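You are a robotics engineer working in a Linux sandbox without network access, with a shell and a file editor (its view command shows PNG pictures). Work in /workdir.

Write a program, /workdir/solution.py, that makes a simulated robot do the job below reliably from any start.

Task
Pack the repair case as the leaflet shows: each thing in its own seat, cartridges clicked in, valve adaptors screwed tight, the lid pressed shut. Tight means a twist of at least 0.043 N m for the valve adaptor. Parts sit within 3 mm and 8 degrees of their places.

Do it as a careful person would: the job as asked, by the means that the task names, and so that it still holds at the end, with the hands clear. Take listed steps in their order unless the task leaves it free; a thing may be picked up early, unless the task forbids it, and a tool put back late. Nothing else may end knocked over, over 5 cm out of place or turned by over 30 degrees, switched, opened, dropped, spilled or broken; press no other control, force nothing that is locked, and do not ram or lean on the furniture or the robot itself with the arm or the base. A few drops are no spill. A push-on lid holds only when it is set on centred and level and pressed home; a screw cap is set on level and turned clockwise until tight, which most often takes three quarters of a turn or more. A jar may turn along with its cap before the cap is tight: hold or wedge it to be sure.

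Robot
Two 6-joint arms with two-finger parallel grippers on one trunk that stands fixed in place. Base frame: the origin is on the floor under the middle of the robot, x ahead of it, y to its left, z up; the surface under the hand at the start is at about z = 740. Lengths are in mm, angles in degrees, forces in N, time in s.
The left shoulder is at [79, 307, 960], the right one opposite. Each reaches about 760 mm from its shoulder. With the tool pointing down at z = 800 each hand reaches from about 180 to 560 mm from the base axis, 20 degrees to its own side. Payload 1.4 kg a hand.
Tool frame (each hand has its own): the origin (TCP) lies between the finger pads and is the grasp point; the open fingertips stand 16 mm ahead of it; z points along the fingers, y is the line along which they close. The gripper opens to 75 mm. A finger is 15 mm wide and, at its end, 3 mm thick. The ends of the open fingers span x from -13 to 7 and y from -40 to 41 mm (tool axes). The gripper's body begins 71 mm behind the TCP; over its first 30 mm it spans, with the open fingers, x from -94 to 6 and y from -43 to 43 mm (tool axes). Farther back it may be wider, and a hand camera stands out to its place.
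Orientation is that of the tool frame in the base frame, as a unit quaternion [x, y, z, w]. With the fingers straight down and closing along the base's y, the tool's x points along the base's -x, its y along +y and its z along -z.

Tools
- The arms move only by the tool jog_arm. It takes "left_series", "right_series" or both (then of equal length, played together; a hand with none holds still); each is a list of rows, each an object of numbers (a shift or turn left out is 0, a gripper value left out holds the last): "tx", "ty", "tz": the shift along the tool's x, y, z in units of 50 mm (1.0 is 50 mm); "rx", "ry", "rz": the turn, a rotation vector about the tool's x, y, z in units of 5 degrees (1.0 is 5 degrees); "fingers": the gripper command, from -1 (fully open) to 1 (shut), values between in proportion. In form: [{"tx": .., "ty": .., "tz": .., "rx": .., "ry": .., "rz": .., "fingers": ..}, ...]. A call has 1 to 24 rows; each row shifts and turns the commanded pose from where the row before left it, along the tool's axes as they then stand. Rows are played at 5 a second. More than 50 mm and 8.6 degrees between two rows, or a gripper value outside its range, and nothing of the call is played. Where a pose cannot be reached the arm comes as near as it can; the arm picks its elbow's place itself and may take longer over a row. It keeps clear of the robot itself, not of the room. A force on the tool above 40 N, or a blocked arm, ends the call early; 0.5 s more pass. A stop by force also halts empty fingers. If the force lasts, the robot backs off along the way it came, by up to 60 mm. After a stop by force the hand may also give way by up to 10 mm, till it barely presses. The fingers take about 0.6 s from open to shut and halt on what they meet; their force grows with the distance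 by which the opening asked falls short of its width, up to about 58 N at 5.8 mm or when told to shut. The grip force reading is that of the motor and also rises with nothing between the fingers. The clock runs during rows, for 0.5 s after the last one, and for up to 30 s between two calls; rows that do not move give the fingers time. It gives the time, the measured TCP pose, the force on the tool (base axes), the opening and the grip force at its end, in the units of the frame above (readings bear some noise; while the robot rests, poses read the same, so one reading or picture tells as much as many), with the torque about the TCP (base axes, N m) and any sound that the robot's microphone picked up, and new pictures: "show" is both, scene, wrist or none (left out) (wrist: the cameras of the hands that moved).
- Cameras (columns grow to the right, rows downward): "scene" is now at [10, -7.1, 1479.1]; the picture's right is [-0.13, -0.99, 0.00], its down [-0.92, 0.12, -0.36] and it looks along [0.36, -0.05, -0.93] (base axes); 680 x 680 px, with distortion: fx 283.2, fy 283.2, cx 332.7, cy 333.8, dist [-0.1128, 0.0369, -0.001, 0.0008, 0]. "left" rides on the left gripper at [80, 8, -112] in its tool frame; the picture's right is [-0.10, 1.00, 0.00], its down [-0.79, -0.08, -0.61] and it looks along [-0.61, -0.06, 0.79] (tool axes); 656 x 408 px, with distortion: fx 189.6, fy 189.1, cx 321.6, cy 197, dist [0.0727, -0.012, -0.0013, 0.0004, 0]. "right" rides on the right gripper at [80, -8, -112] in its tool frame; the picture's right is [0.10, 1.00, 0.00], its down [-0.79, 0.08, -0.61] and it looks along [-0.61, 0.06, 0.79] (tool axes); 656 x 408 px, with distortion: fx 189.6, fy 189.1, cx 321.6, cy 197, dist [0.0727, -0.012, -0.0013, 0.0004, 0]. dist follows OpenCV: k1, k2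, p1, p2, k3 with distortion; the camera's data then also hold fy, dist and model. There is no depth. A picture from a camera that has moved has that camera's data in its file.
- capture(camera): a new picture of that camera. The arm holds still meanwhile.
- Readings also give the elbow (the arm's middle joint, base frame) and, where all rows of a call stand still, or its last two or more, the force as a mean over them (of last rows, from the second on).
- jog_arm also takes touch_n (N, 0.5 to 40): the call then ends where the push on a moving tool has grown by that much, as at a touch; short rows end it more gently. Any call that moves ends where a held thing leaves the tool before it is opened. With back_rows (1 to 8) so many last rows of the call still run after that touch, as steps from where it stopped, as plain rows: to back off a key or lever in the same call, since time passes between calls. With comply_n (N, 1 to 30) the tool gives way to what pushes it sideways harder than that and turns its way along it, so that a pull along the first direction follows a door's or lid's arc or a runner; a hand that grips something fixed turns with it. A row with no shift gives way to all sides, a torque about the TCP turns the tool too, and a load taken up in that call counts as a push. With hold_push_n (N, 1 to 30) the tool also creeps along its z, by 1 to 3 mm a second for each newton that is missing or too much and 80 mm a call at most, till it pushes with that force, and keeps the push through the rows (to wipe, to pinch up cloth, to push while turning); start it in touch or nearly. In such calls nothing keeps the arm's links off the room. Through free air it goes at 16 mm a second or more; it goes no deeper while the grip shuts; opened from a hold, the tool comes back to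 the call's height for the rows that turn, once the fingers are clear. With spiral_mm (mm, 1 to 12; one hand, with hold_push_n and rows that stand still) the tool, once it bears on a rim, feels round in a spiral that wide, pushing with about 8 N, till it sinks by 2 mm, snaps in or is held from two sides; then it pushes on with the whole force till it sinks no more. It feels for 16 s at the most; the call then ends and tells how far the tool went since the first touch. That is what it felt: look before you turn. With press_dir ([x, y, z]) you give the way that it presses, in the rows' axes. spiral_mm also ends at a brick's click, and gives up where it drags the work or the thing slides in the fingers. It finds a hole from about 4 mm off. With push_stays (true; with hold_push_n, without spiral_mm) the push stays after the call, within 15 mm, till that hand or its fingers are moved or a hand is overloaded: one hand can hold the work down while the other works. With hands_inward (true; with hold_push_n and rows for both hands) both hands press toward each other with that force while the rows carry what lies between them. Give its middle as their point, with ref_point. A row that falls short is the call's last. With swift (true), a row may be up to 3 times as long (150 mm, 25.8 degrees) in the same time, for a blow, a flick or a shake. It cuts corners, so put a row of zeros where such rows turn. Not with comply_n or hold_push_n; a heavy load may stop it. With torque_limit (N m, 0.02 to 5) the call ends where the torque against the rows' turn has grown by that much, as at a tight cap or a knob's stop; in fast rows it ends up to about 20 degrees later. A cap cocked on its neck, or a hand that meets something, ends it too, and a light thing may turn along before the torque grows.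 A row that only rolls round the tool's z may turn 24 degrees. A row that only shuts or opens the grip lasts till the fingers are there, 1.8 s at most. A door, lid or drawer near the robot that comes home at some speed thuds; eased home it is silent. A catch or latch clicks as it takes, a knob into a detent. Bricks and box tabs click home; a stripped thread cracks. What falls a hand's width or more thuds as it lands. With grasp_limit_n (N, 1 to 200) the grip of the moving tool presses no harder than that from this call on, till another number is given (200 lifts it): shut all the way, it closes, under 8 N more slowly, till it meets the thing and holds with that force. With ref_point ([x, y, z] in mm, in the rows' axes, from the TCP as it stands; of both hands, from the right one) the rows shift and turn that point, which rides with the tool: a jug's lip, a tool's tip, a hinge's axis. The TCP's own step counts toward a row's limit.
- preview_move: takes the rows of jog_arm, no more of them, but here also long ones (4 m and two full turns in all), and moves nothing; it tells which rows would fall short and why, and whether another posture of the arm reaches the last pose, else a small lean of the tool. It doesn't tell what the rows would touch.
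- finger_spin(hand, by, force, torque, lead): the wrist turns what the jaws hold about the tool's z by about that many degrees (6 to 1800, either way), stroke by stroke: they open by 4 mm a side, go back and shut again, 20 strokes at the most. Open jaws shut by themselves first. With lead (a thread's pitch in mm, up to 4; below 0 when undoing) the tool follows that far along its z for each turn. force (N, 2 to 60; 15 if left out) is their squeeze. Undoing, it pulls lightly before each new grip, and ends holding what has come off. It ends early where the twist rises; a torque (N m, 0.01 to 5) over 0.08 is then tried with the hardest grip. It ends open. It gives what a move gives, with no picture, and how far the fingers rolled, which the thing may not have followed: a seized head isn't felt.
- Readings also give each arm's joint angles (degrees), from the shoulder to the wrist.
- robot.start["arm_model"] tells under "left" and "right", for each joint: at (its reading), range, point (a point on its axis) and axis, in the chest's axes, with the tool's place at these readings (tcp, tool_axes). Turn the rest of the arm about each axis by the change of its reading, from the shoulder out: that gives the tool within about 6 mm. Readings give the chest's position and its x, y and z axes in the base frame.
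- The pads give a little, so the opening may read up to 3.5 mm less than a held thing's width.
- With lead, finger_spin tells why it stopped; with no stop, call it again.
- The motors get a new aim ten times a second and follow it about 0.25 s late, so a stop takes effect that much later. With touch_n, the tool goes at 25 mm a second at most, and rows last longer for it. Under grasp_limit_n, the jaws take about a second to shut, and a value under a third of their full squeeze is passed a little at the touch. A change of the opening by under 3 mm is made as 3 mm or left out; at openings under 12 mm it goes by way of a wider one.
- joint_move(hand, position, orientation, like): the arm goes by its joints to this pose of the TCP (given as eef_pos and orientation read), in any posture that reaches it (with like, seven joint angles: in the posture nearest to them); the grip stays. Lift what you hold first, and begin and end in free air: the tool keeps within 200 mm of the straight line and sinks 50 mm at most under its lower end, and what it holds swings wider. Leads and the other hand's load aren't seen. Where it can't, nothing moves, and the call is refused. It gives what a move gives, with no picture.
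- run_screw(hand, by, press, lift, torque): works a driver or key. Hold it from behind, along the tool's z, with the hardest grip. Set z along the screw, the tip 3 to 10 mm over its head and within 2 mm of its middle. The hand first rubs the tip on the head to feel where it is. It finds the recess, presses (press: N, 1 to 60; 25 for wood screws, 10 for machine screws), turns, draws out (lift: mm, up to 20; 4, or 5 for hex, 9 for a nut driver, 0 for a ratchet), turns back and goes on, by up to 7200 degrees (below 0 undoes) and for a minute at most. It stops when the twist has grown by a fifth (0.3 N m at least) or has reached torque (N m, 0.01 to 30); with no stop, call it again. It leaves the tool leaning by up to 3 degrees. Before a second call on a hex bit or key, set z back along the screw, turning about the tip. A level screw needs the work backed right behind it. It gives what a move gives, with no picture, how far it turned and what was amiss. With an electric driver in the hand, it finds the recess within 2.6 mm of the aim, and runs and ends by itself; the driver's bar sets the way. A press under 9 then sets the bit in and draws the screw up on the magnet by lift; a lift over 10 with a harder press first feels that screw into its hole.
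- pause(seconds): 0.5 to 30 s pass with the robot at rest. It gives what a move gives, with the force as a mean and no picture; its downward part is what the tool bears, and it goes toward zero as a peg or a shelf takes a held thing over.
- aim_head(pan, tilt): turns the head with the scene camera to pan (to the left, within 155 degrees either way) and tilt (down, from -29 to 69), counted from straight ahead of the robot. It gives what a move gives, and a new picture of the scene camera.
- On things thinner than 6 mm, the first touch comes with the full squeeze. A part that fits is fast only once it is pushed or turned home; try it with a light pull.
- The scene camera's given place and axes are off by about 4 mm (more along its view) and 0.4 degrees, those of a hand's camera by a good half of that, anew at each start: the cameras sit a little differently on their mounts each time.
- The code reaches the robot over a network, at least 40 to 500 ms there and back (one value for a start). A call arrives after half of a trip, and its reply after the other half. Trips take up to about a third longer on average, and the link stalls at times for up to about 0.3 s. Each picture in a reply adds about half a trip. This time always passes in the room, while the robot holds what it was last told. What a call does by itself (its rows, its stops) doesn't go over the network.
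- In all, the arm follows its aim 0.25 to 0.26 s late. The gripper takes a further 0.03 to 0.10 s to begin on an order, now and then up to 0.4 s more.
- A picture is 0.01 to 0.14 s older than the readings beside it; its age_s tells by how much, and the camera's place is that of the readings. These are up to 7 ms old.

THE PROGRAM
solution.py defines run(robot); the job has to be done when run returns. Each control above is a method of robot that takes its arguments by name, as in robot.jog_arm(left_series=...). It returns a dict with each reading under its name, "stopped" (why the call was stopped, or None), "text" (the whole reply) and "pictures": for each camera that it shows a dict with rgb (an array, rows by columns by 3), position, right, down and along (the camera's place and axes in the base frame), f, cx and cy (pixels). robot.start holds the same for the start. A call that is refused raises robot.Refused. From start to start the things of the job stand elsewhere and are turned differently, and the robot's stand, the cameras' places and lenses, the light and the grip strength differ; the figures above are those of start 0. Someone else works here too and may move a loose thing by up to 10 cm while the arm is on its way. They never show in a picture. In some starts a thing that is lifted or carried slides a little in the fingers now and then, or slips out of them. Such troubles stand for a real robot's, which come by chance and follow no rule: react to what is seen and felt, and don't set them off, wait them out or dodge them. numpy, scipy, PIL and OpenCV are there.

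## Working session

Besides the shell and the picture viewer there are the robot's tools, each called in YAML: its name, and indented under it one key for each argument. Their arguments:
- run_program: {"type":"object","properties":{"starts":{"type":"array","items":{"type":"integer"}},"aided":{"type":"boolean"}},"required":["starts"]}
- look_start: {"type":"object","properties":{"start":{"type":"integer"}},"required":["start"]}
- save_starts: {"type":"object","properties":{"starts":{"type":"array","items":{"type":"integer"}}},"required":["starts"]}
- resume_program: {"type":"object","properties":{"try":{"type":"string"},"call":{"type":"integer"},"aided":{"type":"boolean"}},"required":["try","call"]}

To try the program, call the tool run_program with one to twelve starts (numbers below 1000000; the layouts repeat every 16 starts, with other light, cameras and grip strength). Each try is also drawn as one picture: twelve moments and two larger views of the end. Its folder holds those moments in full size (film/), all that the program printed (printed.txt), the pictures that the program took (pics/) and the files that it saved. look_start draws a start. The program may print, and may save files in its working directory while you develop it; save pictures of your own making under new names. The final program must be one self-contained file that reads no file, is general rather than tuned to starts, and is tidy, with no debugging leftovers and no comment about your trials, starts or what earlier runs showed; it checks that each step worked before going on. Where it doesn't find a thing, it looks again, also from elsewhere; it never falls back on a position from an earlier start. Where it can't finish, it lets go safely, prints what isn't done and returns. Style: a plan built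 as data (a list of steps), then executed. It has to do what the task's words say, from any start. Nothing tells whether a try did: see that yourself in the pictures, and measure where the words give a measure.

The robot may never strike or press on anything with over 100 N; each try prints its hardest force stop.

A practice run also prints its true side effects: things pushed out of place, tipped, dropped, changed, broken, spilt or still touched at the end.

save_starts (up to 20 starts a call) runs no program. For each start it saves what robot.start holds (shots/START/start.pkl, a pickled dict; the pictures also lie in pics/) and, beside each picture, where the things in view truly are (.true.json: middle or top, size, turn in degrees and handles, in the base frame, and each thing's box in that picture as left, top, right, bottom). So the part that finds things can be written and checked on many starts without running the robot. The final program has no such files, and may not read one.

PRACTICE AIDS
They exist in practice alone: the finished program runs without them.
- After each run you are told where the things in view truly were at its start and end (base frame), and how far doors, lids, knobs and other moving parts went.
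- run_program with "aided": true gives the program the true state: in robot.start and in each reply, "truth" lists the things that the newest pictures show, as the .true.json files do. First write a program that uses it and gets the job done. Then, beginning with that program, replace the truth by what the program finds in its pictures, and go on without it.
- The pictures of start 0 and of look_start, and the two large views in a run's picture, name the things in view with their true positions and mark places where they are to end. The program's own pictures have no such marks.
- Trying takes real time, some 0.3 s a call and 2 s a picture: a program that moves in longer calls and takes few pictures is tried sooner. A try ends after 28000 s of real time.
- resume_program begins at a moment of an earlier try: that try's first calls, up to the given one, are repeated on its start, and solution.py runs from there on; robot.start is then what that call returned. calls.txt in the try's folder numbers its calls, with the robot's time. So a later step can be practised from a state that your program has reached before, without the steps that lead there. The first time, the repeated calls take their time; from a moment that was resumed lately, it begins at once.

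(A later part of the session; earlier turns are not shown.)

```bash
cd /workdir; cat src/m_hands.py
```

```text
# ---------------------------------------------------------------- taking and placing

FINE = (1.6, 1.0, 0.7)
LOOKOUTS = [(x, y) for x, ys in ((200, (120, 400, -400, -120)), (420, (-150, -450, 450, 150))) for y in ys]
SEARCH = [(0, 0), (0, 0), (0.9, 0), (-0.9, 0), (0, 0.9), (0, -0.9), (1.8, 0), (-1.8, 0)]
LID_OVERSHOOT, LID_HEADROOM = 14.0, 7.0
LENGTHWISE_DOWN, CROSSWISE_DOWN = [(share / 4, 1) for share in range(4, -1, -1)], [(0, share / 10) for share in range(9, -1, -1)]
CASE_FRICTION = 2.4
THREAD_PITCH, TIGHT_TWIST, FEWEST_TURNS, USUAL_TURNS, MOST_TURNS = 0.6, 0.06, 2.5, 5, 11


def meeting_point(sightings, height, height_spread, size):
    """The point that agrees best with some lines of sight, each from an eye to a measured point, and with a height."""
    normal = np.diag([0, 0, height_spread ** -2])
    pull = normal @ [0, 0, height]
    for (eye, point), spread in zip(sightings[::-1], (0.4, 1.0)):
        along = np.outer(point - eye, point - eye) / norm(point - eye) ** 2
        weight = (np.eye(3) - along) / spread ** 2 + along / (220 / size) ** 2
        normal, pull = normal + weight, pull + weight @ point
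    return np.linalg.solve(normal, pull)


@dataclass
class Load:
    """A thing in the fingers: the tool's pose in its frame, where it lay, where and how the hand's camera last
    measured it, whether a second look has confirmed that, and the seat that has caught it once a snap is heard."""
    thing: Thing
    grasp: np.ndarray
    opening: float
    origin: np.ndarray
    measured_at: np.ndarray = None
    measured_grasp: np.ndarray = None
    imprint: Imprint = None
    score: float = 0.0
    confirmed: bool = False
    catch: np.ndarray = None

    @property
    def foot(self):
        return inverse(self.grasp)[:3, 3]

    def pose(self, tool):
        return tool @ inverse(self.grasp)

    def spot(self, corner):
        """A corner of its underside, in the tool's frame."""
        return carry(inverse(self.grasp), corner * self.thing.kind.size / 2)


class Hands:
    """Moves of the two arms over the bench."""

    def __init__(self, robot):
        self.robot, self.bench = robot, Bench()
        self.arms = [Arm(robot, side) for side in SIGNS]

    def travel(self, arm, goal, pace=28.0):
        """Go up, across and down to a tool pose, with the other arm out of the way."""
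        for other in self.arms:
            if other is not arm and not other.parked and not np.allclose(goal, parking(arm.side)):
                self.park(other)
        if not arm.in_step:
            arm.lift(np.clip(BENCH_Z + 110 - arm.tool[2, 3], 0, 45))
            arm.regain_step()
        arm.parked = False
        arm.recall_frame(goal[:3, 3])
        spots, load = [BODY_SPOTS, finger_spots(arm.opening)[::4]], arm.load
        if load:
            spots.append(carry(inverse(load.grasp), spots_on(load.thing.kind.bulk, 8)))
        joints = route(arm, goal, np.vstack(spots), self.bench.terrain(load and load.thing))
        if joints is None:
            raise Trouble("there is no free way for the arm")
        self.check(arm, arm.follow(paced(arm.side, joints, pace)))

    def check(self, arm, played=True):
        if arm.load and arm.opening < 0.6 * arm.load.opening:
            raise Trouble(f"the {arm.load.thing.kind.name} has left the fingers")
        if not played and (arm.load is None or arm.load.thing.seat is None):
            raise Trouble("the arm was stopped")

    def park(self, arm):
        if not arm.parked:
            self.travel(arm, parking(arm.side), 40)
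            arm.parked = True

    def head_picture(self):
        """The bench from the head, with both arms out of the way."""
        for arm in self.arms:
            self.park(arm)
        picture = Picture(self.robot.aim_head(pan=0, tilt=60)["pictures"]["scene"])
        return picture.without([part.moved(arm.tool) for arm in self.arms for part in (PALM, fingers_mesh(arm.opening))], 7)

    def seek(self, finds):
        """Look for missing things with the hands' cameras: at doubtful finds, along the near edge where the head does not
        see, over the bench, and in the case."""
        bench = self.bench
        for place in [find.thing.centre[:2] for find in finds] + LOOKOUTS:
            arm = self.arms[int(place[1] < 0)]
            for tool in viewpoints(arm, np.array([*place, BENCH_Z]), bench.terrain(), 1) if bench.missing() else []:
                arm.open_to(0)
                self.travel(arm, tool, 40)
                finds += bench.search(arm.look(), bench.loose()).things(bench.missing(), place, 220)
                mark("seek", side=arm.side, camera=arm.tool @ arm.mount, tool=arm.tool, finds=[(find.thing.kind.name, round(find.likeness, 2), find.thing.centre.round().tolist()) for find in finds])
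                bench.adopt(finds, SURE)
        for arm in self.arms:
            for tool in viewpoints(arm, bench.case[:3, 3], bench.terrain(), 1) if set(bench.missing()) - {LID} else []:
                self.travel(arm, tool, 40)
                picture = self.sight_case(arm)
                search = CaseSearch(picture, bench.backdrop(picture), bench.case)
                finds += [find for find in map(search.stray, set(bench.missing()) - {LID}) if find.likeness > 0.6]
                mark("strays", side=arm.side, camera=picture.camera, tool=arm.tool, finds=[(find.thing.kind.name, round(find.likeness, 2), find.thing.centre.round().tolist()) for find in finds])
        bench.adopt(finds)

    def take_stock(self):
        """See anew where the case and the things are."""
        picture = self.head_picture()
        self.bench.follow_case(picture)
        self.seek(self.bench.update(picture))

    def calibrate(self):
        """Look at the empty case from many postures, to learn how the arms and their cameras truly stand."""
        def view_of_case(arm):
            picture = arm.look()
            start = slide(picture, paint_case, picture.view_of(bench.case), 3, 45)
            return match(picture, paint_case, start, [30, 30, 30, 5, 5, 5], (4, 3, 2, *FINE))

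        bench, sightings, mounts = self.bench, [], {arm: arm.mount for arm in self.arms}
        for arm in self.arms:
            for number, tool in enumerate(viewpoints(arm, bench.case[:3, 3], bench.terrain(), 6)):
                self.travel(arm, tool, 40)
                if number == 0:
                    mounts[arm] = arm.mount = find_mount(arm)
                    posture, sways = arm.joints, []
                    for way in (1, -1, 1):
                        arm.follow(posture - np.outer([1, 2, 2, 2, 1, 0], way * (USUAL_PLAY > 0)))
                        view = view_of_case(arm).view
                        sways.append((arm.readings + arm.offsets, way, view))
                    arm.play = fit_play(arm, sways)
                    arm.slack = -arm.play / 2
                    mark("play", play=arm.play * 10, sways=sways)
                found = view_of_case(arm)
                if found.score > 0.5:
                    sightings.append((arm, arm.joints - arm.offsets, found.view))
                    fit_arms(self.arms, sightings, mounts, bench.case)

    def sight_case(self, arm):
        """Measure the case in a hand's picture; it also shows how high and level the hand truly is."""
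        bench, picture = self.bench, arm.look()
        if arm.load:
            arm.load.thing.pose = arm.load.pose(arm.tool)
        clear, paint, view = picture.without(bench.meshes(*bench.packed()), 3), bench.painter(), picture.view_of(bench.case)
        found = match(clear, paint, view, [8, 8, 4, 0.7, 0.7, 3], (6, 4, 2.5, 1.6))
        for reach in (30, 80):
            if found.score < 0.4:
                wide = match(clear, paint, slide(clear, paint, view, 4, reach), [30, 30, 10, 1.2, 1.2, 10], (6, 4, 3, 2.5, 1.6))
                found = wide if wide.score > found.score + 0.1 else found
        rough = found
        if found.score < 0.25:
            raise Trouble("the case is not where it was")
        if not (arm.load and arm.load.thing.kind is LID):
            found = match(picture.without(bench.meshes(), 3), paint_case, found.view, [2, 2, 3, 1, 1, 1], FINE)
        focus = shift(*np.clip(carry(inverse(bench.case), arm.tool[:3, 3])[:2], np.negative(CASE_HALF), CASE_HALF))
        mark("case", score=found.score, rough=rough.score * 10, change=to_six(inverse(focus) @ inverse(view) @ found.view @ focus),
             refined=to_six(inverse(focus) @ inverse(rough.view) @ found.view @ focus)[:3])
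        seen = picture.camera @ found.view
        level = shift(*(seen @ focus)[:2, 3], BENCH_Z) @ turn_z(yaw_of(seen)) @ inverse(focus)
        arm.correct(level @ inverse(seen))
        picture.camera = arm.tool @ arm.mount
        bench.move_case(level)
        return picture

    def sight_load(self, arm):
        """Measure, over the bare bench, where the held thing sits in the fingers. At first its height in them is known by touch."""
        load, whole = arm.load, arm.look()
        load.confirmed = load.imprint is not None and load.imprint.likeness(whole)[7] > 0.8
        mark("again", likeness=load.imprint and load.imprint.likeness(whole)[5:10] * 100)
        if load.confirmed:
            return
        kind, picture = load.thing.kind, whole.without(self.bench.meshes(load.thing), 0)
        guess, across, picture.tones = load.pose(arm.tool), turn_z(yaw_of(arm.tool, 1) - 90)[:3, :3], VIVID_TONES
        spread = [2, 0.7, 1.5 if load.imprint else 0.12, 0.05, 0.05, 0.01 if kind.spins == ROUND else 0.5]
        found, score = measured(picture, kind.mesh, guess, spread, FINE, across)
        if score < 0.3:
            fits = (measured(picture, kind.mesh, pose(step * across[:, 0]) @ guess, spread, FINE, across) for step in (-7, -3.5, 3.5, 7))
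            found, score = max((found, score), *fits, key=lambda fit: fit[1])
        mark("load", side=arm.side, kind=kind.name, guess=guess, found=found, score=score, camera=picture.camera, tool=arm.tool)
        if score < 0.2 or load.imprint and (score < load.score - 0.1 or norm((found - guess)[:3, 3]) > 4):
            raise Trouble(f"the {kind.name} has slipped in the fingers")
        load.thing.pose = found
        load.grasp = load.measured_grasp = inverse(found) @ arm.tool
        load.measured_at, load.imprint, load.score = arm.tool, Imprint(whole, load.thing.mesh), score

    def sight_thing(self, arm, thing, widely):
        """The line of sight to a thing on the bench, whose pose is brought up to date. Widely, it may lie any way nearby."""
        def fit(guess):
            spread = [15, 15, 8, 0.05, 0.05, 0.01 if guess.round else 12]
            return measured(picture, kind.mesh, guess.pose, spread, (2.5, *FINE), reach=40 if widely and guess is thing else 8)

        def merit(each):
            place, score = each
            neck = filled(picture, NECK.moved(place)) if kind is CARTRIDGE else 0
            return score + 0.3 * neck - norm((carry(place, kind.centre) - thing.centre)[:2]) / 400

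        kind, picture = thing.kind, arm.look().without(self.bench.meshes(thing), 0)
        finds = self.bench.search(picture).things([kind], thing.centre, 90) if widely else []
        guesses = [thing] + [find.thing for find in finds]
        guesses += [guess.turned(180) for guess in guesses if widely and not guess.round and len(kind.spins) != 2]
        fits = list(map(fit, guesses))
        found, score = max(fits, key=merit)
        mark("thing", side=arm.side, kind=kind.name, guess=thing.pose, found=found, score=score, camera=picture.camera, tool=arm.tool, scores=[round(f[1], 2) for f in fits])
        alike = any(find.likeness > 0.8 and norm(find.thing.centre - carry(found, kind.centre)) < 15 for find in finds)
        if widely and score < (0.28 if alike else 0.45):
            self.bench.disprove(thing)
            raise Trouble(f"the {kind.name} is not where it was")
        found = found if score > 0.25 else thing.pose
        sighting = picture.camera[:3, 3], carry(found, kind.centre)
        height = BENCH_Z + carry(kind.rests()[int(lean_of(found) > 45)], kind.centre)[2]
        centre = meeting_point([sighting], height, 2.5, kind.span)
        thing.pose = shift(*(centre - sighting[1])[:2], height - sighting[1][2]) @ found
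        return sighting

    def take(self, arm, thing, tool, finely):
        """Look at a thing, feel for the bench beside it, and close the fingers on it: finely at the height that its seat
        asks for, else down at the bench. Tells whether it was where it was thought."""
        kind, grasp, before = thing.kind, inverse(thing.pose) @ tool, thing.pose
        terrain, width, low = self.bench.terrain(thing), float(kind.width_for(grasp)), grounded(tool, kind.width, kind.ledge)
        opening = next((width + more for more in (30, 22, 16) if terrain.room(carry(low, finger_spots(width + more + 8)), True) > -1),
                       width + 12)
        arm.open_to(opening)
        self.travel(arm, shift(z=HOVER) @ low)
        sightings = [self.sight_thing(arm, thing, True)]
        spin = min(turn_z(np.array(kind.spins)), key=lambda spin: norm(to_six(inverse(before) @ thing.pose @ spin)[3:]))
        thing.pose = thing.pose @ spin
        change = to_six(inverse(before) @ thing.pose)
        if norm(change[:3]) > 25 or norm(change[3:]) > 12:
            return False
        self.check(arm, arm.glide(arm.raised(grounded(thing.pose @ grasp, opening, kind.ledge), 11), 5))
        if not arm.touch_down(PINCH, arm.tip_height - kind.ledge):
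            raise Trouble("the fingers did not find the bench")
        rise = np.array([0, 0, kind.ledge - arm.tip_height])
        if norm(rise) > 14:
            raise Trouble("the fingers came down on something")
        arm.correct(pose(rise))
        sightings = [(eye + rise, point + rise) for eye, point in sightings]
        thing.pose = pose(meeting_point(sightings, thing.centre[2], 0.4, kind.span) - thing.centre) @ thing.pose
        mark("touch", rise=rise[2], side=arm.side, elbow=arm.joints[2], lean=lean_of(arm.tool @ DOWN), finely=finely)
        sightings.append(self.sight_thing(arm, thing, False))
        centre = meeting_point(sightings, thing.centre[2], 0.4, kind.span)
        arm.correct(shift(z=thing.centre[2] - centre[2]))
        thing.pose = shift(*(centre - thing.centre)[:2]) @ thing.pose
        tool = thing.pose @ grasp if finely else grounded(thing.pose @ grasp, opening, kind.ledge)
        if finely:
            arm.trim(PINCH, carry(tool, PINCH), yaw_of(tool, 1), aside=0.7, high=1.3)
            self.check(arm, arm.in_step and norm(carry(arm.tool, PINCH) - carry(tool, PINCH)) < 5)
            if kind.ribbed:
                width = 8.0
                arm.open_to(12.5)
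                arm.touch_down(PINCH, 2.5)
                arm.correct(shift(z=np.clip(LEVER_TOP - arm.tip_height, -3, 3)))
        elif norm((carry(arm.tool, PINCH) - carry(tool, PINCH))[:2]) > 2.5:
            arm.sink(PINCH, -10)
            arm.trim(PINCH, carry(tool, PINCH), yaw_of(tool, 1), aside=1.5)
< truncated lines 263-364 >
...lf.bench.terrain(arm.load.thing)
        place, spins = self.bench.case @ seat, turn_z(np.array(kind.spins))
        cost = seat_costs(arm, kind, place, load.grasp, terrain, leeway=2.5)
        if kind is ADAPTOR:
            cost -= np.minimum(stroke_steps(arm, place @ spins @ load.grasp, terrain), 10) / 2
        if np.isinf(cost).all():
            raise Trouble(f"the {kind.name} cannot get to its seat as it is held")
        seat = seat @ spins[cost.argmin()]
        corners = np.array([[1, 1, 0], [1, -1, 0], [-1, 1, 0], [-1, -1, 0]]) * any(kind.lean)
        tools = self.bench.case @ seat @ np.array([leaning(kind, corner, *kind.lean) for corner in corners]) @ load.grasp
        turn, joints = (self.bench.case @ seat)[:3, :3], arm.solve(tools)
        rises = [arm.wrist_turns(angles, load.spot(corner), turn @ corner)[1] for angles, corner in zip(joints, corners)]
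        cramped = 20 * (corners @ seat[0, :3] > 0) if kind is LID else 6 * np.abs(np.add(rises, 0.1))
        return seat, corners[np.argmin(np.minimum(strain(arm, tools, terrain), 50) + cramped)]

    def lay_down(self, arm, seat, corner, leans, push):
        """Take the held thing through some leans about its low corner, which stays where it is and is pushed as given."""
        load, kind = arm.load, arm.load.thing.kind
        place = shift(*carry(arm.tool, load.spot(corner))[:2], BENCH_Z + seat[2, 3]) @ turn_z(yaw_of(load.pose(arm.tool)))
        tools = place @ pose(-corner * kind.size / 2) @ np.array([leaning(kind, corner, *np.multiply(lean, kind.lean)) for lean in leans])
        self.check(arm, arm.follow(arm.solve(tools @ load.grasp), firmly=leans[-1] == (0, 0), bearing=(load.foot, push)))

    def slide_in(self, arm, seat, corner):
        """Stand the lid's low corner in the case, slide it to the end wall and then to the long wall, laying it down after each.
        It stops where the corner stands on something or has gone over a wall."""
        def beyond():
            return (carry(inverse(self.bench.case @ seat) @ arm.tool, load.spot(corner)) * corner - LID.size / 2)[:2]

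        load, ways = arm.load, (self.bench.case @ seat)[:3, :2].T * corner[:2, None]
        self.check(arm, arm.sink(load.spot(corner), self.gaps(arm).min() - LID_HEADROOM, LID_HEADROOM + 6, firmly=True))
        mark("stood", gaps=[self.gaps(arm).min(), self.gaps(arm).max()], past=beyond(), corner=corner[:2])
        for way, leans in zip(ways, (LENGTHWISE_DOWN, CROSSWISE_DOWN)):
            if self.gaps(arm).min() > -4.5:
                return
            self.check(arm, arm.glide(pose(way * (LID.margin + LID_OVERSHOOT)) @ arm.tool, 2.5, bearing=(load.foot, [0, 0, -3])))
            mark("slid", gaps=[self.gaps(arm).min(), self.gaps(arm).max()], past=beyond())
            if beyond().max() > 7:
                return
            self.lay_down(arm, seat, corner, leans, way - [0, 0, 4])
            mark("laid", gaps=[self.gaps(arm).min(), self.gaps(arm).max()], past=beyond())

    def lean_in(self, arm, seat, corner):
        """Dip the held thing's low corner into its seat, shove it against the two walls there, and lay the thing down from there."""
        load, kind = arm.load, arm.load.thing.kind
        spot, turn = load.spot(corner), (self.bench.case @ seat)[:3, :3]
        rise = arm.wrist_turns(arm.joints, spot, (kind.margin + 0.5) * turn @ corner)[1]
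        dip = np.clip(0.7 * kind.rim + rise, 0.55 * kind.rim, 0.8 * kind.rim)
        self.check(arm, arm.sink(spot, self.gaps(arm).min() + dip))
        arm.trim(spot, carry(arm.tool, spot) - [0, 0, self.gaps(arm).min() + dip], aside=4, high=kind.rim / 5, tries=3)
        before, depth = carry(arm.tool, spot), -self.gaps(arm).min()
        self.check(arm, arm.shove(spot, (kind.margin + 4) * turn @ corner))
        mark("shoved", depth=depth, went=(carry(arm.tool, spot) - before) @ turn * (corner + [0, 0, 1]),
             past=(carry(inverse(self.bench.case @ seat), carry(arm.tool, spot)) * corner - kind.size / 2)[:2], corner=corner[:2])
        self.lay_down(arm, seat, corner, LENGTHWISE_DOWN + CROSSWISE_DOWN, 0.8 * turn @ corner - [0, 0, 3])

    def insert(self, arm, seat, presses=()):
        """Bring the held thing over its seat by the hand's camera and lower it in, then press harder and harder till it snaps."""
        bench, load, kind = self.bench, arm.load, arm.load.thing.kind
        corner, refusals = None, 0
        for offset in SEARCH:
            arriving = corner is None
            if arriving:
                seat, corner = self.way_in(arm, seat)
            entry = shift(z=kind.rim) @ seat @ shift(*offset)
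            if corner.any():
                entry = entry @ pose(-kind.margin * corner + [0, 0, LID_HEADROOM if kind is LID else -1]) @ turn_z(75 * sum(offset) / kind.size[0]) @ leaning(kind, corner, *kind.lean)
            if arriving:
                self.travel(arm, arm.raised(bench.case @ entry @ load.grasp, 22 if kind is LID else 15))
            if self.line_up(arm, entry):
                load.catch = seat if presses else None
                if corner.any():
                    (self.slide_in if kind is LID else self.lean_in)(arm, seat, corner)
                else:
                    first = min(kind.rim, 4.5)
                    self.check(arm, arm.sink(load.foot, self.gaps(arm).min() + first, kind.rim - first + 1, firmly=True))
                if load.thing.seat is not None:
                    return
                picture = self.sight_case(arm)
                unmoved, gaps = self.still_held(arm, picture, 1), self.gaps(arm)
                mark("sunk", elbow=arm.joints[2], lean=lean_of(arm.tool @ DOWN), gaps=[gaps.min(), gaps.max()], off=to_six(inverse(bench.case @ seat) @ load.pose(arm.tool)))
                aside = norm((load.pose(arm.tool) - bench.case @ seat)[:2, 3])
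                entered = gaps.mean() < -1.5 if kind is LID else gaps.max() < -0.6 * kind.rim and aside < 5 and (unmoved or kind.grip > 20)
                for force in presses if entered else ():
                    if load.thing.seat is None:
                        arm.press(PINCH, force)
                if entered and not presses:
                    load.thing.seat = seat
                    arm.deepen(-0.4 * np.clip(gaps.mean() + kind.rim + 0.3, -2.5, 2.5) * (kind is not ADAPTOR))
                if load.thing.seat is not None:
                    return
                refusals += entered + 2 * (gaps.min() > 4)
                if unmoved and not entered and abs(gaps.min()) < 3.5 and not corner.any():
                    ray = load.thing.centre - picture.camera[:3, 3]
                    load.grasp = inverse(pose(-gaps.min() * ray / ray[2]) @ load.pose(arm.tool)) @ arm.tool
                arm.sink(load.foot, min(self.gaps(arm).min(), 0) - (18 if corner.any() else 11))
                if refusals > 2:
                    break
                if unmoved and arm.in_step:
                    continue
            self.travel(arm, load.measured_at)
            self.sight_load(arm)
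            corner = None
        raise Trouble(f"the {kind.name} does not go into its seat")

    def check_packed(self, arm, thing):
        """See, from two heights if need be, that a thing that was let go sits in its seat."""
        for _ in range(2):
            picture = self.sight_case(arm).without(self.bench.meshes(thing), 0)
            backdrop = self.bench.backdrop(picture, *self.bench.things)
            found, score = measured(picture, thing.kind.mesh, thing.pose, [3, 3, 3, 0.05, 0.05, 0.01], FINE, backdrop=backdrop)
            mark("packed", side=arm.side, kind=thing.kind.name, camera=picture.camera, tool=arm.tool, case=self.bench.case, found=found, score=score, off=(inverse(thing.pose) @ found)[:3, 3])
            ray = thing.centre - picture.camera[:3, 3]
            aside = norm(np.cross((found - thing.pose)[:3, 3], ray)) / norm(ray)
            if score > 0.28 and aside < 2.8 and stands_out(picture, thing.kind.mesh, found, backdrop):
                return
            self.travel(arm, shift(z=30) @ arm.tool)
        self.bench.things.remove(thing)
        raise Trouble(f"the {thing.kind.name} does not sit in its seat")

    def close_on_case(self, arm, grasp, opening, force):
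        """Close the fingers on something that is fast to the case, at a tool pose in the case's frame."""
        arm.open_to(opening)
        self.travel(arm, shift(z=24) @ self.bench.case @ grasp, 34)
        for _ in range(3):
            self.sight_case(arm)
            goal = carry(self.bench.case @ grasp, PINCH)
            if norm((carry(arm.tool, PINCH) - goal)[:2]) < 4.5:
                break
            self.check(arm, arm.glide(shift(z=22) @ self.bench.case @ grasp))
        self.check(arm, arm.glide(self.bench.case @ grasp, 3))
        if carry(arm.tool, PINCH)[2] > goal[2] + 3.5:
            arm.sink(PINCH, -3)
            arm.trim(PINCH, goal, aside=1, tries=3)
            arm.sink(PINCH, carry(arm.tool, PINCH)[2] - goal[2])
        arm.trim(PINCH, goal, aside=2.2, high=1.8, tries=3)
        arm.shut(force)
        mark("closed", opening=arm.opening, off=carry(arm.tool, PINCH) - goal)

    def draw_back(self, arm, height=HOVER):
        """Open the fingers a little and lift them clear."""
        arm.open_to(arm.opening + 9)
        arm.lift(height, 3)

    def drag_case(self, arm, grasp, goal):
        """Pinch the case's wall and slide the case to a goal."""
        bench = self.bench
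        self.close_on_case(arm, grasp, 15, 45)
        if not 0.3 < arm.opening < 6:
            raise Trouble("the fingers missed the case's wall")
        for legs in range(math.ceil(norm((goal - bench.case)[:3, 3]) / 80), 0, -1):
            end = between(bench.case, goal, 1 / legs)
            way = (end - bench.case)[:3, 3]
            self.check(arm, arm.glide(end @ grasp, 6, bearing=(inverse(grasp)[:3, 3], CASE_FRICTION * way / (norm(way) + 3))))
            heading = turn_z(yaw_of(arm.tool @ inverse(grasp)))
            bench.move_case(shift(*carry(arm.tool, PINCH)[:2], BENCH_Z) @ heading @ shift(*-carry(grasp, PINCH)[:2]))
            mark("dragged", short=to_six(inverse(bench.case) @ end)[[0, 1, 5]])
            self.sight_case(arm)
        self.draw_back(arm)

    def draw_in(self, pull, thing):
        """Set a fingertip on a thing and slide it along. Tells whether it was where it was thought."""
        arm, before = pull.arm, thing.centre
        arm.open_to(pull.opening)
        self.travel(arm, pose(-0.25 * (pull.tool[:3, 2] * [100, 100, 0] - [0, 0, 160])) @ pull.tool)
        sightings = [self.sight_thing(arm, thing, True)]
        if norm(thing.centre - before) > 35:
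            return False
        for height in (16, 9):
            self.check(arm, arm.glide(arm.raised(pose(thing.centre - before) @ pull.tool, height)))
            sightings.append(self.sight_thing(arm, thing, False))
            centre = meeting_point(sightings, thing.centre[2], 6, thing.kind.span)
            rise = np.array([0, 0, thing.centre[2] - centre[2]])
            arm.correct(pose(rise))
            sightings = [(eye + rise, point + rise) for eye, point in sightings]
            thing.pose = pose(centre + rise - thing.centre) @ thing.pose
            mark("pin", rise=rise[2], joints=arm.joints)
        goal = carry(pose(thing.centre - before) @ pull.tool, pull.tip)
        arm.trim(pull.tip, goal, aside=1.5)
        arm.touch_down(pull.tip, carry(arm.tool, pull.tip)[2] - goal[2])
        mark("rest", off=carry(arm.tool, pull.tip) - goal, side=arm.side, kind=thing.kind.name, camera=arm.look().camera, found=thing.pose, score=1)
        start = arm.tool
        for share in np.linspace(0, 1, 1 + round(norm(pull.way) / 43))[1:]:
            self.check(arm, arm.in_step and arm.glide(pose(share * pull.way) @ start, 4, bearing=(pull.tip, [0, 0, -5])))
            if arm.tip_height < thing.kind.size.min() / 2:
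                break
        thing.pose = pose(share * pull.way) @ thing.pose
        mark("pulled", share=share, off=carry(arm.tool, pull.tip) - goal - share * pull.way, side=arm.side, kind=thing.kind.name, camera=arm.look().camera, found=thing.pose, score=1)
        arm.lift(HOVER)
        return True

    def twist(self, arm, thing, angle):
        """Turn the held adaptor clockwise. Tells whether the twist has grown to that of a tight one."""
        spot, before = carry(inverse(arm.tool), thing.pose[:3, 3]) * [1, 0, 1], yaw_of(arm.tool)
        axis, angles = pose(carry(arm.tool, spot)), np.linspace(0, angle, 1 + math.ceil(angle / 6))[1:]
        tools = shift(z=-THREAD_PITCH * angles / 360) @ axis @ turn_z(-angles) @ inverse(axis) @ arm.tool
        played = arm.follow(arm.solve(tools), bearing=(spot, [0, 0, -1.5]), torque_limit=TIGHT_TWIST)
        thing.turns += ((before - yaw_of(arm.tool) + 30) % 360 - 30) / 360
        mark("twist", turns=thing.turns, stopped=str(arm.reply["stopped"])[:45], tips=arm.tip_height, moment=arm.reply[arm.side + "_moment"][2] * 100)
        return not played and "torque grew" in str(arm.reply["stopped"])

    def screw_tight(self, thing):
        """Turn an adaptor on its stud, stroke by stroke, till its twist has grown at two strokes running."""
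        spins, stops, misses = turn_z(np.array(ROUND)), 0, 0
        while stops < (2 if thing.turns > USUAL_TURNS else 4):
            terrain, holder = self.bench.terrain(thing), next((arm for arm in self.arms if arm.load), None)
            if holder:
                axis = pose(thing.centre)
                arm, holder.load = holder, None
                arm.relax()
                steps = stroke_steps(arm, axis @ spins @ inverse(axis) @ arm.tool, terrain)[0]
            else:
                tips = ADAPTOR.tips - THREAD_PITCH * thing.turns
                grasps = thing.seat @ shift(z=tips + 15) @ spins @ DOWN @ shift(-PINCH[0])
                runs = np.array([stroke_steps(arm, self.bench.case @ grasps, terrain) for arm in self.arms])
                which, start = np.unravel_index(runs.argmax(), runs.shape)
                arm, steps = self.arms[which], runs.max()
                if steps < 2:
                    raise Trouble("no hand has room to turn the valve adaptor")
                self.close_on_case(arm, grasps[start], ADAPTOR.width + 12, 25)
            if not 0.7 * ADAPTOR.width < arm.opening < ADAPTOR.width + 2:
                self.draw_back(arm)
                self.check_packed(arm, thing)
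                misses += 1
                if misses > 5:
                    raise Trouble("the fingers keep missing the valve adaptor on its stud")
                continue
            stops = (stops + 1) * (steps > 0 and self.twist(arm, thing, steps * ROUND[1]))
            self.draw_back(arm, 14)
            if thing.turns > MOST_TURNS:
                raise Trouble("the valve adaptor does not get tight")
        if thing.turns < FEWEST_TURNS:
            raise Trouble("the valve adaptor jams on its stud")
```

```bash
cd /workdir; sed -n 260,366p src/m_hands.py
```

```text
        elif norm((carry(arm.tool, PINCH) - carry(tool, PINCH))[:2]) > 2.5:
            arm.sink(PINCH, -10)
            arm.trim(PINCH, carry(tool, PINCH), yaw_of(tool, 1), aside=1.5)
            arm.touch_down(PINCH, arm.tip_height - kind.ledge)
        arm.shut(kind.grip)
        self.hold(arm, thing, width)
        if finely:
            self.sight_load(arm)
        return True

    def pick_out(self, arm, thing, tool):
        """Look closely at a thing that lies loose in the case, and pinch it as low as its neighbours allow."""
        bench, kind, grasp = self.bench, thing.kind, inverse(thing.pose) @ tool
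        width = float(kind.width_for(grasp))
        arm.open_to(width + 12)
        self.travel(arm, shift(z=HOVER) @ tool)
        picture = self.sight_case(arm)
        found, score = measured(picture, kind.mesh, thing.pose, [8, 8, 3, 0.05, 0.05, 0.01 if thing.round else 12], (2.5, *FINE),
                                reach=12, backdrop=bench.backdrop(picture))
        mark("thing", side=arm.side, kind=kind.name, guess=thing.pose, found=found, score=score, camera=picture.camera, tool=arm.tool)
        thing.pose, thing.astray = found if score > 0.35 else thing.pose, False
        tool = skimming(thing.pose @ grasp, width + 12, bench.terrain(thing))
        self.close_on_case(arm, inverse(bench.case) @ tool, width + 12, kind.grip)
        bench.disproved += [thing] * bool(score < 0.35)
        self.hold(arm, thing, width)

    def hold(self, arm, thing, width):
        """Note that the fingers have drawn a thing to their middle and squared it, and lift it."""
        kind, heading, pinch = thing.kind, yaw_of(arm.tool, 1), carry(arm.tool, PINCH)
        mark("shut", opening=arm.opening, off=(inverse(thing.pose) @ arm.tool @ pose(PINCH))[:2, 3], tips=arm.tip_height)
        if not 0.4 * width < arm.opening < width + 3:
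            arm.open_to(kind.width + 20)
            raise Trouble(f"the fingers missed the {kind.name}")
        if kind.spins != ROUND or lean_of(thing.pose) > 45:
            heading -= wrapped(heading - yaw_of(thing.pose, 1), 90)
        squaring = cv2.Rodrigues(np.cross(turn_z(heading)[:3, 0], arm.tool[:3, 1]))[0]
        squared = pose(pinch, squaring) @ pose(-pinch) @ thing.pose
        aside = carry(inverse(arm.tool) @ squared, kind.centre)[1]
        arm.load, thing.seat = Load(thing, inverse(squared) @ arm.tool @ shift(y=aside), arm.opening, thing.pose), None
        self.check(arm, arm.sink(PINCH, -9) and arm.lift(23))

    def let_go(self, arm, more=8.0):
        thing = arm.load.thing
        thing.pose = arm.load.pose(arm.tool) if thing.seat is None else self.bench.case @ thing.seat
        arm.open_to(arm.opening + more)
        arm.load = None
        arm.lift(HOVER, 2.5)
        return thing

    def set_down(self, arm, tool, rest):
        """Stand the held thing on the bench, from a tool pose that leaves it resting as given."""
        load, thing = arm.load, arm.load.thing
        held = np.vstack([carry(inverse(load.grasp), thing.kind.outline), finger_spots(arm.opening)])
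        tool = shift(z=-lowest(tool, held)) @ tool
        self.travel(arm, arm.raised(tool, 18))
        arm.touch_down(load.foot, lowest(arm.tool, held))
        self.check(arm)
        arm.correct(shift(z=-lowest(arm.tool, held)))
        self.let_go(arm, 18)
        lying = lean_of(rest) > 45
        turn = 0.0 if thing.kind.spins == ROUND and not lying else wrapped(yaw_of(thing.pose, 2 * lying) - yaw_of(rest, 2 * lying))
        centre = carry(rest, thing.kind.centre)
        thing.pose = shift(*thing.centre[:2]) @ turn_z(turn) @ shift(*-centre[:2]) @ rest

    def gaps(self, arm):
        """How high the corners of the held thing's underside are over the rim of its seat."""
        kind = arm.load.thing.kind
        return carry(arm.load.pose(arm.tool), kind.underside)[:, 2] - BENCH_Z - kind.seats[0][2, 3] - kind.rim

    def still_held(self, arm, picture, leeway):
        """Whether the held thing sits in the fingers as it was measured. The lid sags in them, so its handle is measured anew."""
        load = arm.load
        mark("held", side=arm.side, kind=load.thing.kind.name, found=load.pose(arm.tool), camera=picture.camera, case=self.bench.case,
             likeness=load.imprint.likeness(picture))
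        if load.thing.kind is not LID:
            return load.imprint.fits(picture, leeway)
        guess = arm.tool @ inverse(load.measured_grasp)
        found, score = measured(picture, LID.mesh, guess, [3, 0.05, 3.5, 0.02, 0.02, 0.02], (2.5, *FINE), guess[:3, :3])
        mark("lid", score=score * 100, change=to_six(inverse(guess) @ found)[[0, 2, 4]])
        load.grasp = inverse(found) @ arm.tool
        return score > 0.6

    def line_up(self, arm, entry):
        """Bring the held thing to where the shoulder alone takes it to a pose in the case. Tells whether it has stayed in the fingers as it was."""
        load, kind = arm.load, arm.load.thing.kind
        for _ in range(8):
            if not (self.still_held(arm, self.sight_case(arm), int(kind.margin > 0)) or load.confirmed):
                return False
            target = self.bench.case @ entry
            heading = None if kind.spins == ROUND else yaw_of(target @ load.grasp, 1)
            change = arm.change_to(load.foot, target[:3, 3], heading)
            landing = inverse(target) @ load.pose(arm.tool_at(arm.joints + change))
            uneven = np.abs(landing[2, :2]) @ kind.size[:2] > (10 if kind is LID else 2.5) or lean_of(landing) > 3
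            over = (load.pose(arm.tool) - target)[2, 3]
            rough = uneven or self.gaps(arm).min() < 1.5 or not 0 < over < 20 or np.abs(change[3:5]).max() > 2.5
            mark("over", gap=self.gaps(arm).min(), change=change * [1, 1, 1, 4.2, 2.9, 1], lean=lean_of(landing), rough=rough)
            if rough:
                self.check(arm, arm.glide(arm.raised(target @ load.grasp, 10), 2.5))
            elif arm.trim(load.foot, target[:3, 3], heading, max(0.4, kind.margin / 3)) < 1.2 + 0.65 * kind.margin:
                return True
        raise Trouble(f"the {kind.name} cannot be brought over its seat")

    def way_in(self, arm, seat):
        """The seat, turned as suits the arm best, and the corner of it that a long thing enters first."""
        load, kind, terrain = arm.load, arm.load.thing.kind, self.bench.terrain(arm.load.thing)
        place, spins = self.bench.case @ seat, turn_z(np.array(kind.spins))
        cost = seat_costs(arm, kind, place, load.grasp, terrain, leeway=2.5)
```

```bash
cd /workdir; cat src/k_grasp.py src/n_plan.py
```

```text
# ---------------------------------------------------------------- choosing grasps

TILT_STEP = 7.5
RELAY_COST = 6.0
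HOVER = 42.0
SIGHT_SPOTS = PINCH - np.outer(np.arange(22, 145, 5), LINE_OF_SIGHT)


def grasps_of(kind):
    """Tool poses in a thing's frame, in rows of growing tilt, and what each costs."""
    steps = 18 if kind.topples else 7
    along, side = np.array(kind.holds).T[..., None]
    tilt = TILT_STEP * np.arange(-steps, steps + 1)
    grasps = shift(along) @ turn_z(side) @ turn_y(-tilt) @ DOWN @ pose(-PINCH)
    tips = carry(grasps, FINGER_SPOTS)[..., 2].min(-1)
    height = np.where(np.abs(tilt) < 55, kind.tips - tips, kind.tips + 5)
    return shift(z=height) @ grasps, np.abs(along) / 12 + 4 * (side == 90) + 0 * tilt


def grounded(tools, opening, ledge):
    """Tool poses raised or lowered till the fingertips touch the bench, or a ledge over it."""
    return shift(z=ledge - lowest(tools, finger_spots(opening))) @ tools


def skimming(tools, opening, terrain):
    """Tool poses raised or lowered till the fingers, open and closing, just clear the case's floor and what stands on it."""
    room = [terrain.room(carry(tools, finger_spots(opening - less)), True) for less in (0, 6, 12)]
    return shift(z=1 - np.min([*room, lowest(tools, finger_spots(opening)) - FLOOR], axis=0)) @ tools


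def leaning(kind, corner, lengthwise, crosswise):
    """A thing's pose, in its own frame, when it is tipped up about a corner of its underside."""
    pivot = pose(corner * kind.size / 2)
    return pivot @ turn_y(corner[0] * lengthwise) @ turn_x(-corner[1] * crosswise) @ inverse(pivot)


def trembling(elbow):
    """The cost of a stretched arm."""
    return (np.maximum(STEADY_ELBOW + 6 - elbow, 0) / 9) ** 2


def sight_cost(tools, terrain):
    """The cost of a thing, or of the deck, between the hand's camera and its fingertips."""
    line = carry(tools, SIGHT_SPOTS)
    behind = np.where((line[..., 2] < 858) & (np.abs(line[..., 1]) < 450), 171 - line[..., 0], 0).max(-1)
    return 5 * (terrain.room(line, tight=True) < 0) + np.clip(2 * behind, 0, 40)


def rated(arm, tools, opening, terrain, leeway=0.0):
    """How awkward tool poses are for an arm, for rough and for fine work: infinite where it does not get there or meets something.

    A stretched arm trembles, and a camera that looks from the side does not tell how far off a thing is.
    """
    cost = np.full((2, *tools.shape[:-2]), np.inf)
    fit = (tools[..., 2, 2] < -0.6) & (np.abs(tools[..., 2, 1]) < 0.2)
    near, crowded = fit & (tools[..., 0, 3] < 290), np.zeros(fit.shape)
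    hand = np.vstack([BODY_SPOTS, finger_spots(np.max(opening) + 8)[::4]])
    fit[near], crowded[near] = arm.crowding(tools[near], hand, 0) <= 2 * leeway, arm.crowding(tools[near], hand)
    slack = np.minimum(*(joint_room(arm.solve(shift(z=z) @ tools[fit])) for z in (0, HOVER))) + leeway
    fit[fit], slack = slack > 3.5, slack[slack > 3.5]
    body, elbow = terrain.room(carry(tools[fit], BODY_SPOTS)) + leeway, arm.solve(tools[fit])[:, 2]
    opening = np.broadcast_to(opening, fit.shape)[fit]
    snug, wide, backed = (terrain.room(carry(tools[fit], finger_spots(opening + more) - [back, 0, 0]), tight=True) + 0.5
                          for more, back in ((0, 0), (8, 0), (0, 3.5)))
    rough = lean_of(tools[fit] @ DOWN) / 12 + 16 / slack + 25 / np.maximum(body, 2) + 1.5 * (wide < 0) - np.minimum(snug, 0)
    rough += sight_cost(tools[fit], terrain) + np.minimum(crowded[fit] / 4, 3)
    rough = np.where((body > 2) & (snug > -1.5 - 3 * leeway), rough + trembling(elbow), np.inf)
    slant = np.degrees(np.arccos(np.minimum(-tools[fit][:, 2, :3] @ LINE_OF_SIGHT, 1)))
    cost[:, fit] = rough, rough + 5 * (backed < 0) + 2 * trembling(elbow - 6) + (np.maximum(slant - 45, 0) / 6) ** 2
    return cost


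def seat_costs(arm, kind, place, grasps, terrain, leeway=0.0):
    """How awkward it is to hold a thing in its seat, for each of its spins."""
    tools = place @ turn_z(np.reshape(kind.spins, (-1,) + (1,) * (grasps.ndim - 2))) @ grasps
    lean = lean_of(tools @ DOWN)
    cost = rated(arm, tools, kind.width_for(grasps) + 5, terrain, leeway)[1] + (lean / 14) ** 2
    return np.where((kind is ADAPTOR) & (lean > 1 + 2 * leeway), np.inf, cost)


def seating_costs(arms, kind, place, terrain):
    """How awkward each grasp is for each arm at a seat."""
    return np.array([seat_costs(arm, kind, place, grasps_of(kind)[0], terrain).min(0) for arm in arms])


@dataclass
class Move:
    """Where an arm takes a thing and, unless it goes straight to its seat, where the tool sets it down and how it then rests."""
    cost: float
    arm: Arm
    take: np.ndarray
    leave: np.ndarray = None
    rest: np.ndarray = None


def plan_move(arms, thing, place, seating, terrain, rests, shunned=(), aside=False):
    """The next move on the cheapest way of a thing to its seat, by way of free places if need be or if it is to go aside."""
    kind = thing.kind
    grasps, grasp_cost = grasps_of(kind)
    spins, widths = turn_z(np.reshape(kind.spins, (-1, 1, 1))), kind.width_for(grasps)

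    def table(arm, rest):
        tools = grounded(rest @ spins @ grasps, kind.width, kind.ledge)
        cost = grasp_cost
        if thing.astray and rest is thing.pose:
            tools = skimming(tools, widths + 12, terrain)
            hold = lowest(thing.pose, kind.centre[None]) - lowest(tools, FINGER_SPOTS)
            cost = cost + (np.maximum(6 - hold, 0) / 2) ** 2
        cost = cost + rated(arm, tools, widths + 12, terrain)
        for other, tool in shunned:
            apart = to_six(inverse(tool) @ tools.reshape(-1, 4, 4)).reshape(*cost.shape[1:], 6)
            cost += 7 * (other is arm) * (norm(apart[..., :3]) < 30) * (norm(apart[..., 3:]) < 25)
        return cost.min(1), cost.argmin(1)

    def tables(rest):
        return map(np.array, zip(*(table(arm, rest) for arm in arms)))

    onward = np.stack([np.full_like(seating, np.inf), seating], 1)
    taking, take_spins = tables(thing.pose)
    if rests and (aside or (taking + onward).min() > seating.min() + RELAY_COST + 3):
        costs, rest_spins = map(np.array, zip(*map(tables, rests)))
        leans = np.arange(-2, 3) if kind is ADAPTOR else np.arange(-1, 2) if kind.topples else np.arange(1)
        tilts = np.clip(np.arange(costs.shape[-1])[:, None] + leans, 0, costs.shape[-1] - 1)
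        detour = np.array([norm(rest[:2, 3] - thing.pose[:2, 3]) + norm(rest[:2, 3] - place[:2, 3]) for rest in rests]) / 400
        leaving = costs[:, :, 0][..., tilts] + 0.8 * np.abs(leans) + RELAY_COST + detour[:, None, None, None, None]
        for _ in range(3):
            by_way = leaving + (costs + onward).min((1, 2, 3, 4))[:, None, None, None, None]
            onward[:, 0] = by_way.min((0, 4))
    total = taking + onward + np.reshape([0, np.inf if aside else 0], (2, 1, 1))
    if np.isinf(total.min()):
        return None
    which, direct, hold, tilt = best = np.unravel_index(total.argmin(), total.shape)
    move = Move(total[best], arms[which], thing.pose @ spins[take_spins[best], 0, 0] @ grasps[hold, tilt])
    if not direct:
        rest, lean = np.unravel_index(by_way[:, which, hold, tilt].argmin(), (len(rests), len(leans)))
        tilt, move.rest = tilts[tilt, lean], rests[rest]
        move.leave = move.rest @ spins[rest_spins[rest, which, 0, hold, tilt], 0, 0] @ grasps[hold, tilt]
    return move


# ---------------------------------------------------------------- the job

ATTEMPTS = 6
PRESSES = (12, 20, 27, 33, 38)


class Packer:
    """The steps of the job, each of which may be begun again after a trouble."""

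    def __init__(self, robot):
        self.hands = Hands(robot)
        self.bench, self.arms = self.hands.bench, self.hands.arms
        self.shunned, self.last_grasp, self.misjudged = [], None, []

    def look_round(self):
        picture = self.hands.head_picture()
        self.bench.survey(picture)
        doubtful = self.bench.update(picture)
        self.hands.calibrate()
        self.hands.seek(doubtful)

    def bring_case_near(self):
        bench, goal = self.bench, place_for_case(self.bench)
        way = np.vstack([carry(between(bench.case, goal, share), CASE_SPOTS * [1.05, 1.08, 1]) for share in np.linspace(0.2, 1, 5)])
        mark("goal", change=to_six(inverse(bench.case) @ goal)[[0, 1, 5]], place=goal[:2, 3])
        for _ in range(4):
            if norm(to_six(inverse(bench.case) @ goal) * [1, 1, 1, 1, 1, 2.5]) < 18:
                return
            self.clear(way, None, goal)
            self.hands.drag_case(*plan_drag(self.arms, bench, goal))
        raise Trouble("the case does not come near")

    def clear(self, points, spared, case):
        """Move the things aside that are in the way of some points."""
        for _ in range(12):
            things = [thing for thing in self.bench.in_the_way(points) if thing is not spared]
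            if not things:
                return
            moves = [(self.plan(thing, case @ thing.kind.seats[0], kept_free=points), thing) for thing in things]
            move, thing = min(moves, key=lambda each: each[0].cost if each[0] else np.inf)
            if move is None:
                self.draw_near(thing, spared)
            else:
                self.make(move, thing)
        raise Trouble("things stay in the way")

    def plan(self, thing, place, kept_free=(), terrain=None):
        """A thing's next move toward a place, or aside if some points are to be kept free."""
        bench = self.bench
        terrain = terrain or bench.terrain(thing)
        seating = seating_costs(self.arms, thing.kind, place, Terrain(bench.fixtures, []) if len(kept_free) else terrain)
        seating = np.minimum(seating, 40) if len(kept_free) else seating
        rests = bench.free_rests(thing, terrain, place[:3, 3], kept_free)
        return plan_move(self.arms, thing, place, seating, terrain, rests, self.shunned, aside=len(kept_free) > 0 or thing.astray)

    def make(self, move, thing):
        """Make a move. Tells whether the thing is now held, ready for its seat."""
        mark("plan", kind=thing.kind.name, cost=move.cost, side=move.arm.side, direct=move.leave is None, tilt=lean_of(move.take @ DOWN))
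        self.last_grasp = move.arm, move.take
        if thing.astray:
            self.hands.pick_out(move.arm, thing, move.take)
            self.hands.set_down(move.arm, move.leave, move.rest)
            self.hands.take_stock()
        elif not self.hands.take(move.arm, thing, move.take, finely=move.leave is None):
            self.shunned += [self.last_grasp] * (thing in self.misjudged)
            self.misjudged.append(thing)
        elif move.leave is not None:
            self.hands.set_down(move.arm, move.leave, move.rest)
        return move.arm.load is not None

    def draw_near(self, thing, spared=None):
        """Slide a thing that no hand can take toward where one can. Others are moved for it, unless it is itself moved for one."""
        pulls = [pull for pull in (plan_pull(arm, self.bench, thing, np.inf if spared else 4.5) for arm in self.arms) if pull]
        if not pulls:
            raise Trouble(f"the {thing.kind.name} is out of reach")
        pull = min(pulls, key=lambda each: each.cost)
        mark("pull", kind=thing.kind.name, cost=pull.cost, side=pull.arm.side, tilt=lean_of(pull.tool @ DOWN), way=pull.way[:2], elbow=pull.arm.solve(pull.tool)[2])
        self.clear(pull.sweep(thing), thing, self.bench.case)
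        if self.hands.draw_in(pull, thing):
            self.hands.take_stock()

    def make_way(self, thing, place):
        """Deal with what keeps a thing from its seat: the case's place, its neighbours or its own place."""
        bench = self.bench
        bare = bench.terrain(*bench.loose())
        if np.isinf(seating_costs(self.arms, thing.kind, place, bare)).all():
            return self.bring_case_near()
        move = self.plan(thing, place, terrain=bare)
        points = carry(move.take, np.vstack([BODY_SPOTS, finger_spots(thing.kind.width + 12)])) if move else ()
        if move and any(other is not thing for other in bench.in_the_way(points)):
            return self.clear(points, thing, bench.case)
        return self.draw_near(thing)

    def fetch(self, kind, seat):
        """Get a thing of a kind into a hand, held as its seat asks. Returns the arm."""
        bench = self.bench
        for _ in range(12):
            if not bench.loose(kind):
                raise Trouble(f"the {kind.name} does not show")
            moves = [(self.plan(thing, bench.case @ seat), thing) for thing in bench.loose(kind)]
            move, thing = min(moves, key=lambda each: each[0].cost if each[0] else 1000 + reaches(each[1].centre).min())
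            if move is None:
                self.make_way(thing, bench.case @ seat)
            elif self.make(move, thing):
                return move.arm
        raise Trouble(f"the {kind.name} does not come to hand")

    def packed(self, kind, seat):
        return next((thing for thing in self.bench.packed() if thing.kind is kind and norm((thing.seat - seat)[:2, 3]) < 1), None)

    def lay(self, name, number, presses=()):
        kind = KINDS[name]
        if not self.packed(kind, kind.seats[number]):
            arm = self.fetch(kind, kind.seats[number])
            self.hands.insert(arm, kind.seats[number], presses)
            thing = self.hands.let_go(arm)
            if not presses:
                self.hands.check_packed(arm, thing)

    def click_in(self, name, number):
        self.lay(name, number, PRESSES)

    def screw_on(self, name, number):
        kind, seat = KINDS[name], KINDS[name].seats[number]
        if not self.packed(kind, seat):
            self.hands.insert(self.fetch(kind, seat), seat)
        self.hands.screw_tight(self.packed(kind, seat))

    def stand_clear(self):
        self.hands.head_picture()

    def put_by(self, arm):
        """Set the held thing down where that is easiest: where it lay, or on a free place."""
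        load, kind, terrain = arm.load, arm.load.thing.kind, self.bench.terrain(arm.load.thing)
        rests = np.array([load.origin, *self.bench.free_rests(load.thing, terrain, load.origin[:3, 3])])
        tools = rests[:, None] @ turn_z(np.array(kind.spins)) @ load.grasp
        cost = rated(arm, grounded(tools, kind.width, kind.ledge), kind.width_for(load.grasp) + 12, terrain, 1)[0]
        rest, spin = np.unravel_index((cost + norm((rests - load.origin)[:, None, :2, 3]) / 100).argmin(), cost.shape)
        self.hands.set_down(arm, tools[rest, spin], rests[rest])

    def let_go_safely(self):
        """Set down what a hand holds, and open the hands."""
        for arm in self.arms:
            load = arm.load
            if load and load.thing.seat is None and arm.opening > 0.6 * load.opening:
                try:
                    self.put_by(arm)
                except Trouble as trouble:
                    print(f"While setting down the {load.thing.kind.name}: {trouble}")
            arm.load = None
            if not arm.parked:
                self.hands.draw_back(arm)

    def recover(self, step):
        """Free the hands, and see anew where things are."""
        self.shunned += [self.last_grasp] * bool(self.last_grasp)
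        self.let_go_safely()
        for arm in self.arms:
            arm.local_frames.clear()
        if step.action is not Packer.look_round:
            self.hands.take_stock()

    def carry_out(self, step):
        """Do a step, beginning again after each trouble. Tells whether it got done."""
        self.shunned, self.last_grasp, self.misjudged = [], None, []
        mark("begin", kind=step.text)
        for attempt in range(ATTEMPTS):
            try:
                if attempt:
                    self.recover(step)
                step.action(self, *step.arguments)
                return True
            except Trouble as trouble:
                mark("trouble", why=str(trouble))
                print(f"{step.text}: {trouble}")
        return False


@dataclass
class Step:
    text: str
    action: object
    arguments: tuple = ()


def steps_for(verb, action, *names):
    """One step for each seat of the named kinds."""
    return [Step(f"{verb} {name}" + f" {number + 1}" * (len(KINDS[name].seats) > 1), action, (name, number))
            for name in names for number in range(len(KINDS[name].seats))]


PLAN = [
    Step("look round", Packer.look_round),
    Step("bring the case near", Packer.bring_case_near),
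    *steps_for("lay in", Packer.lay, "green lever", "yellow lever", "blue lever"),
    *steps_for("click in", Packer.click_in, "cartridge"),
    *steps_for("lay in", Packer.lay, "spoke key", "patch tin", "rim tape", "brake pad"),
    *steps_for("screw on", Packer.screw_on, "valve adaptor"),
    *steps_for("stand in", Packer.lay, "lamp cell", "inflator head", "chalk", "glue pot"),
    *steps_for("press on", Packer.click_in, "lid"),
    Step("stand clear", Packer.stand_clear),
]


def run(robot):
    packer = Packer(robot)
    for number, step in enumerate(PLAN):
        if not packer.carry_out(step):
            packer.let_go_safely()
            print("Not done: " + ", ".join(left.text for left in PLAN[number:]))
            return
    print("The case is packed and shut.")
```

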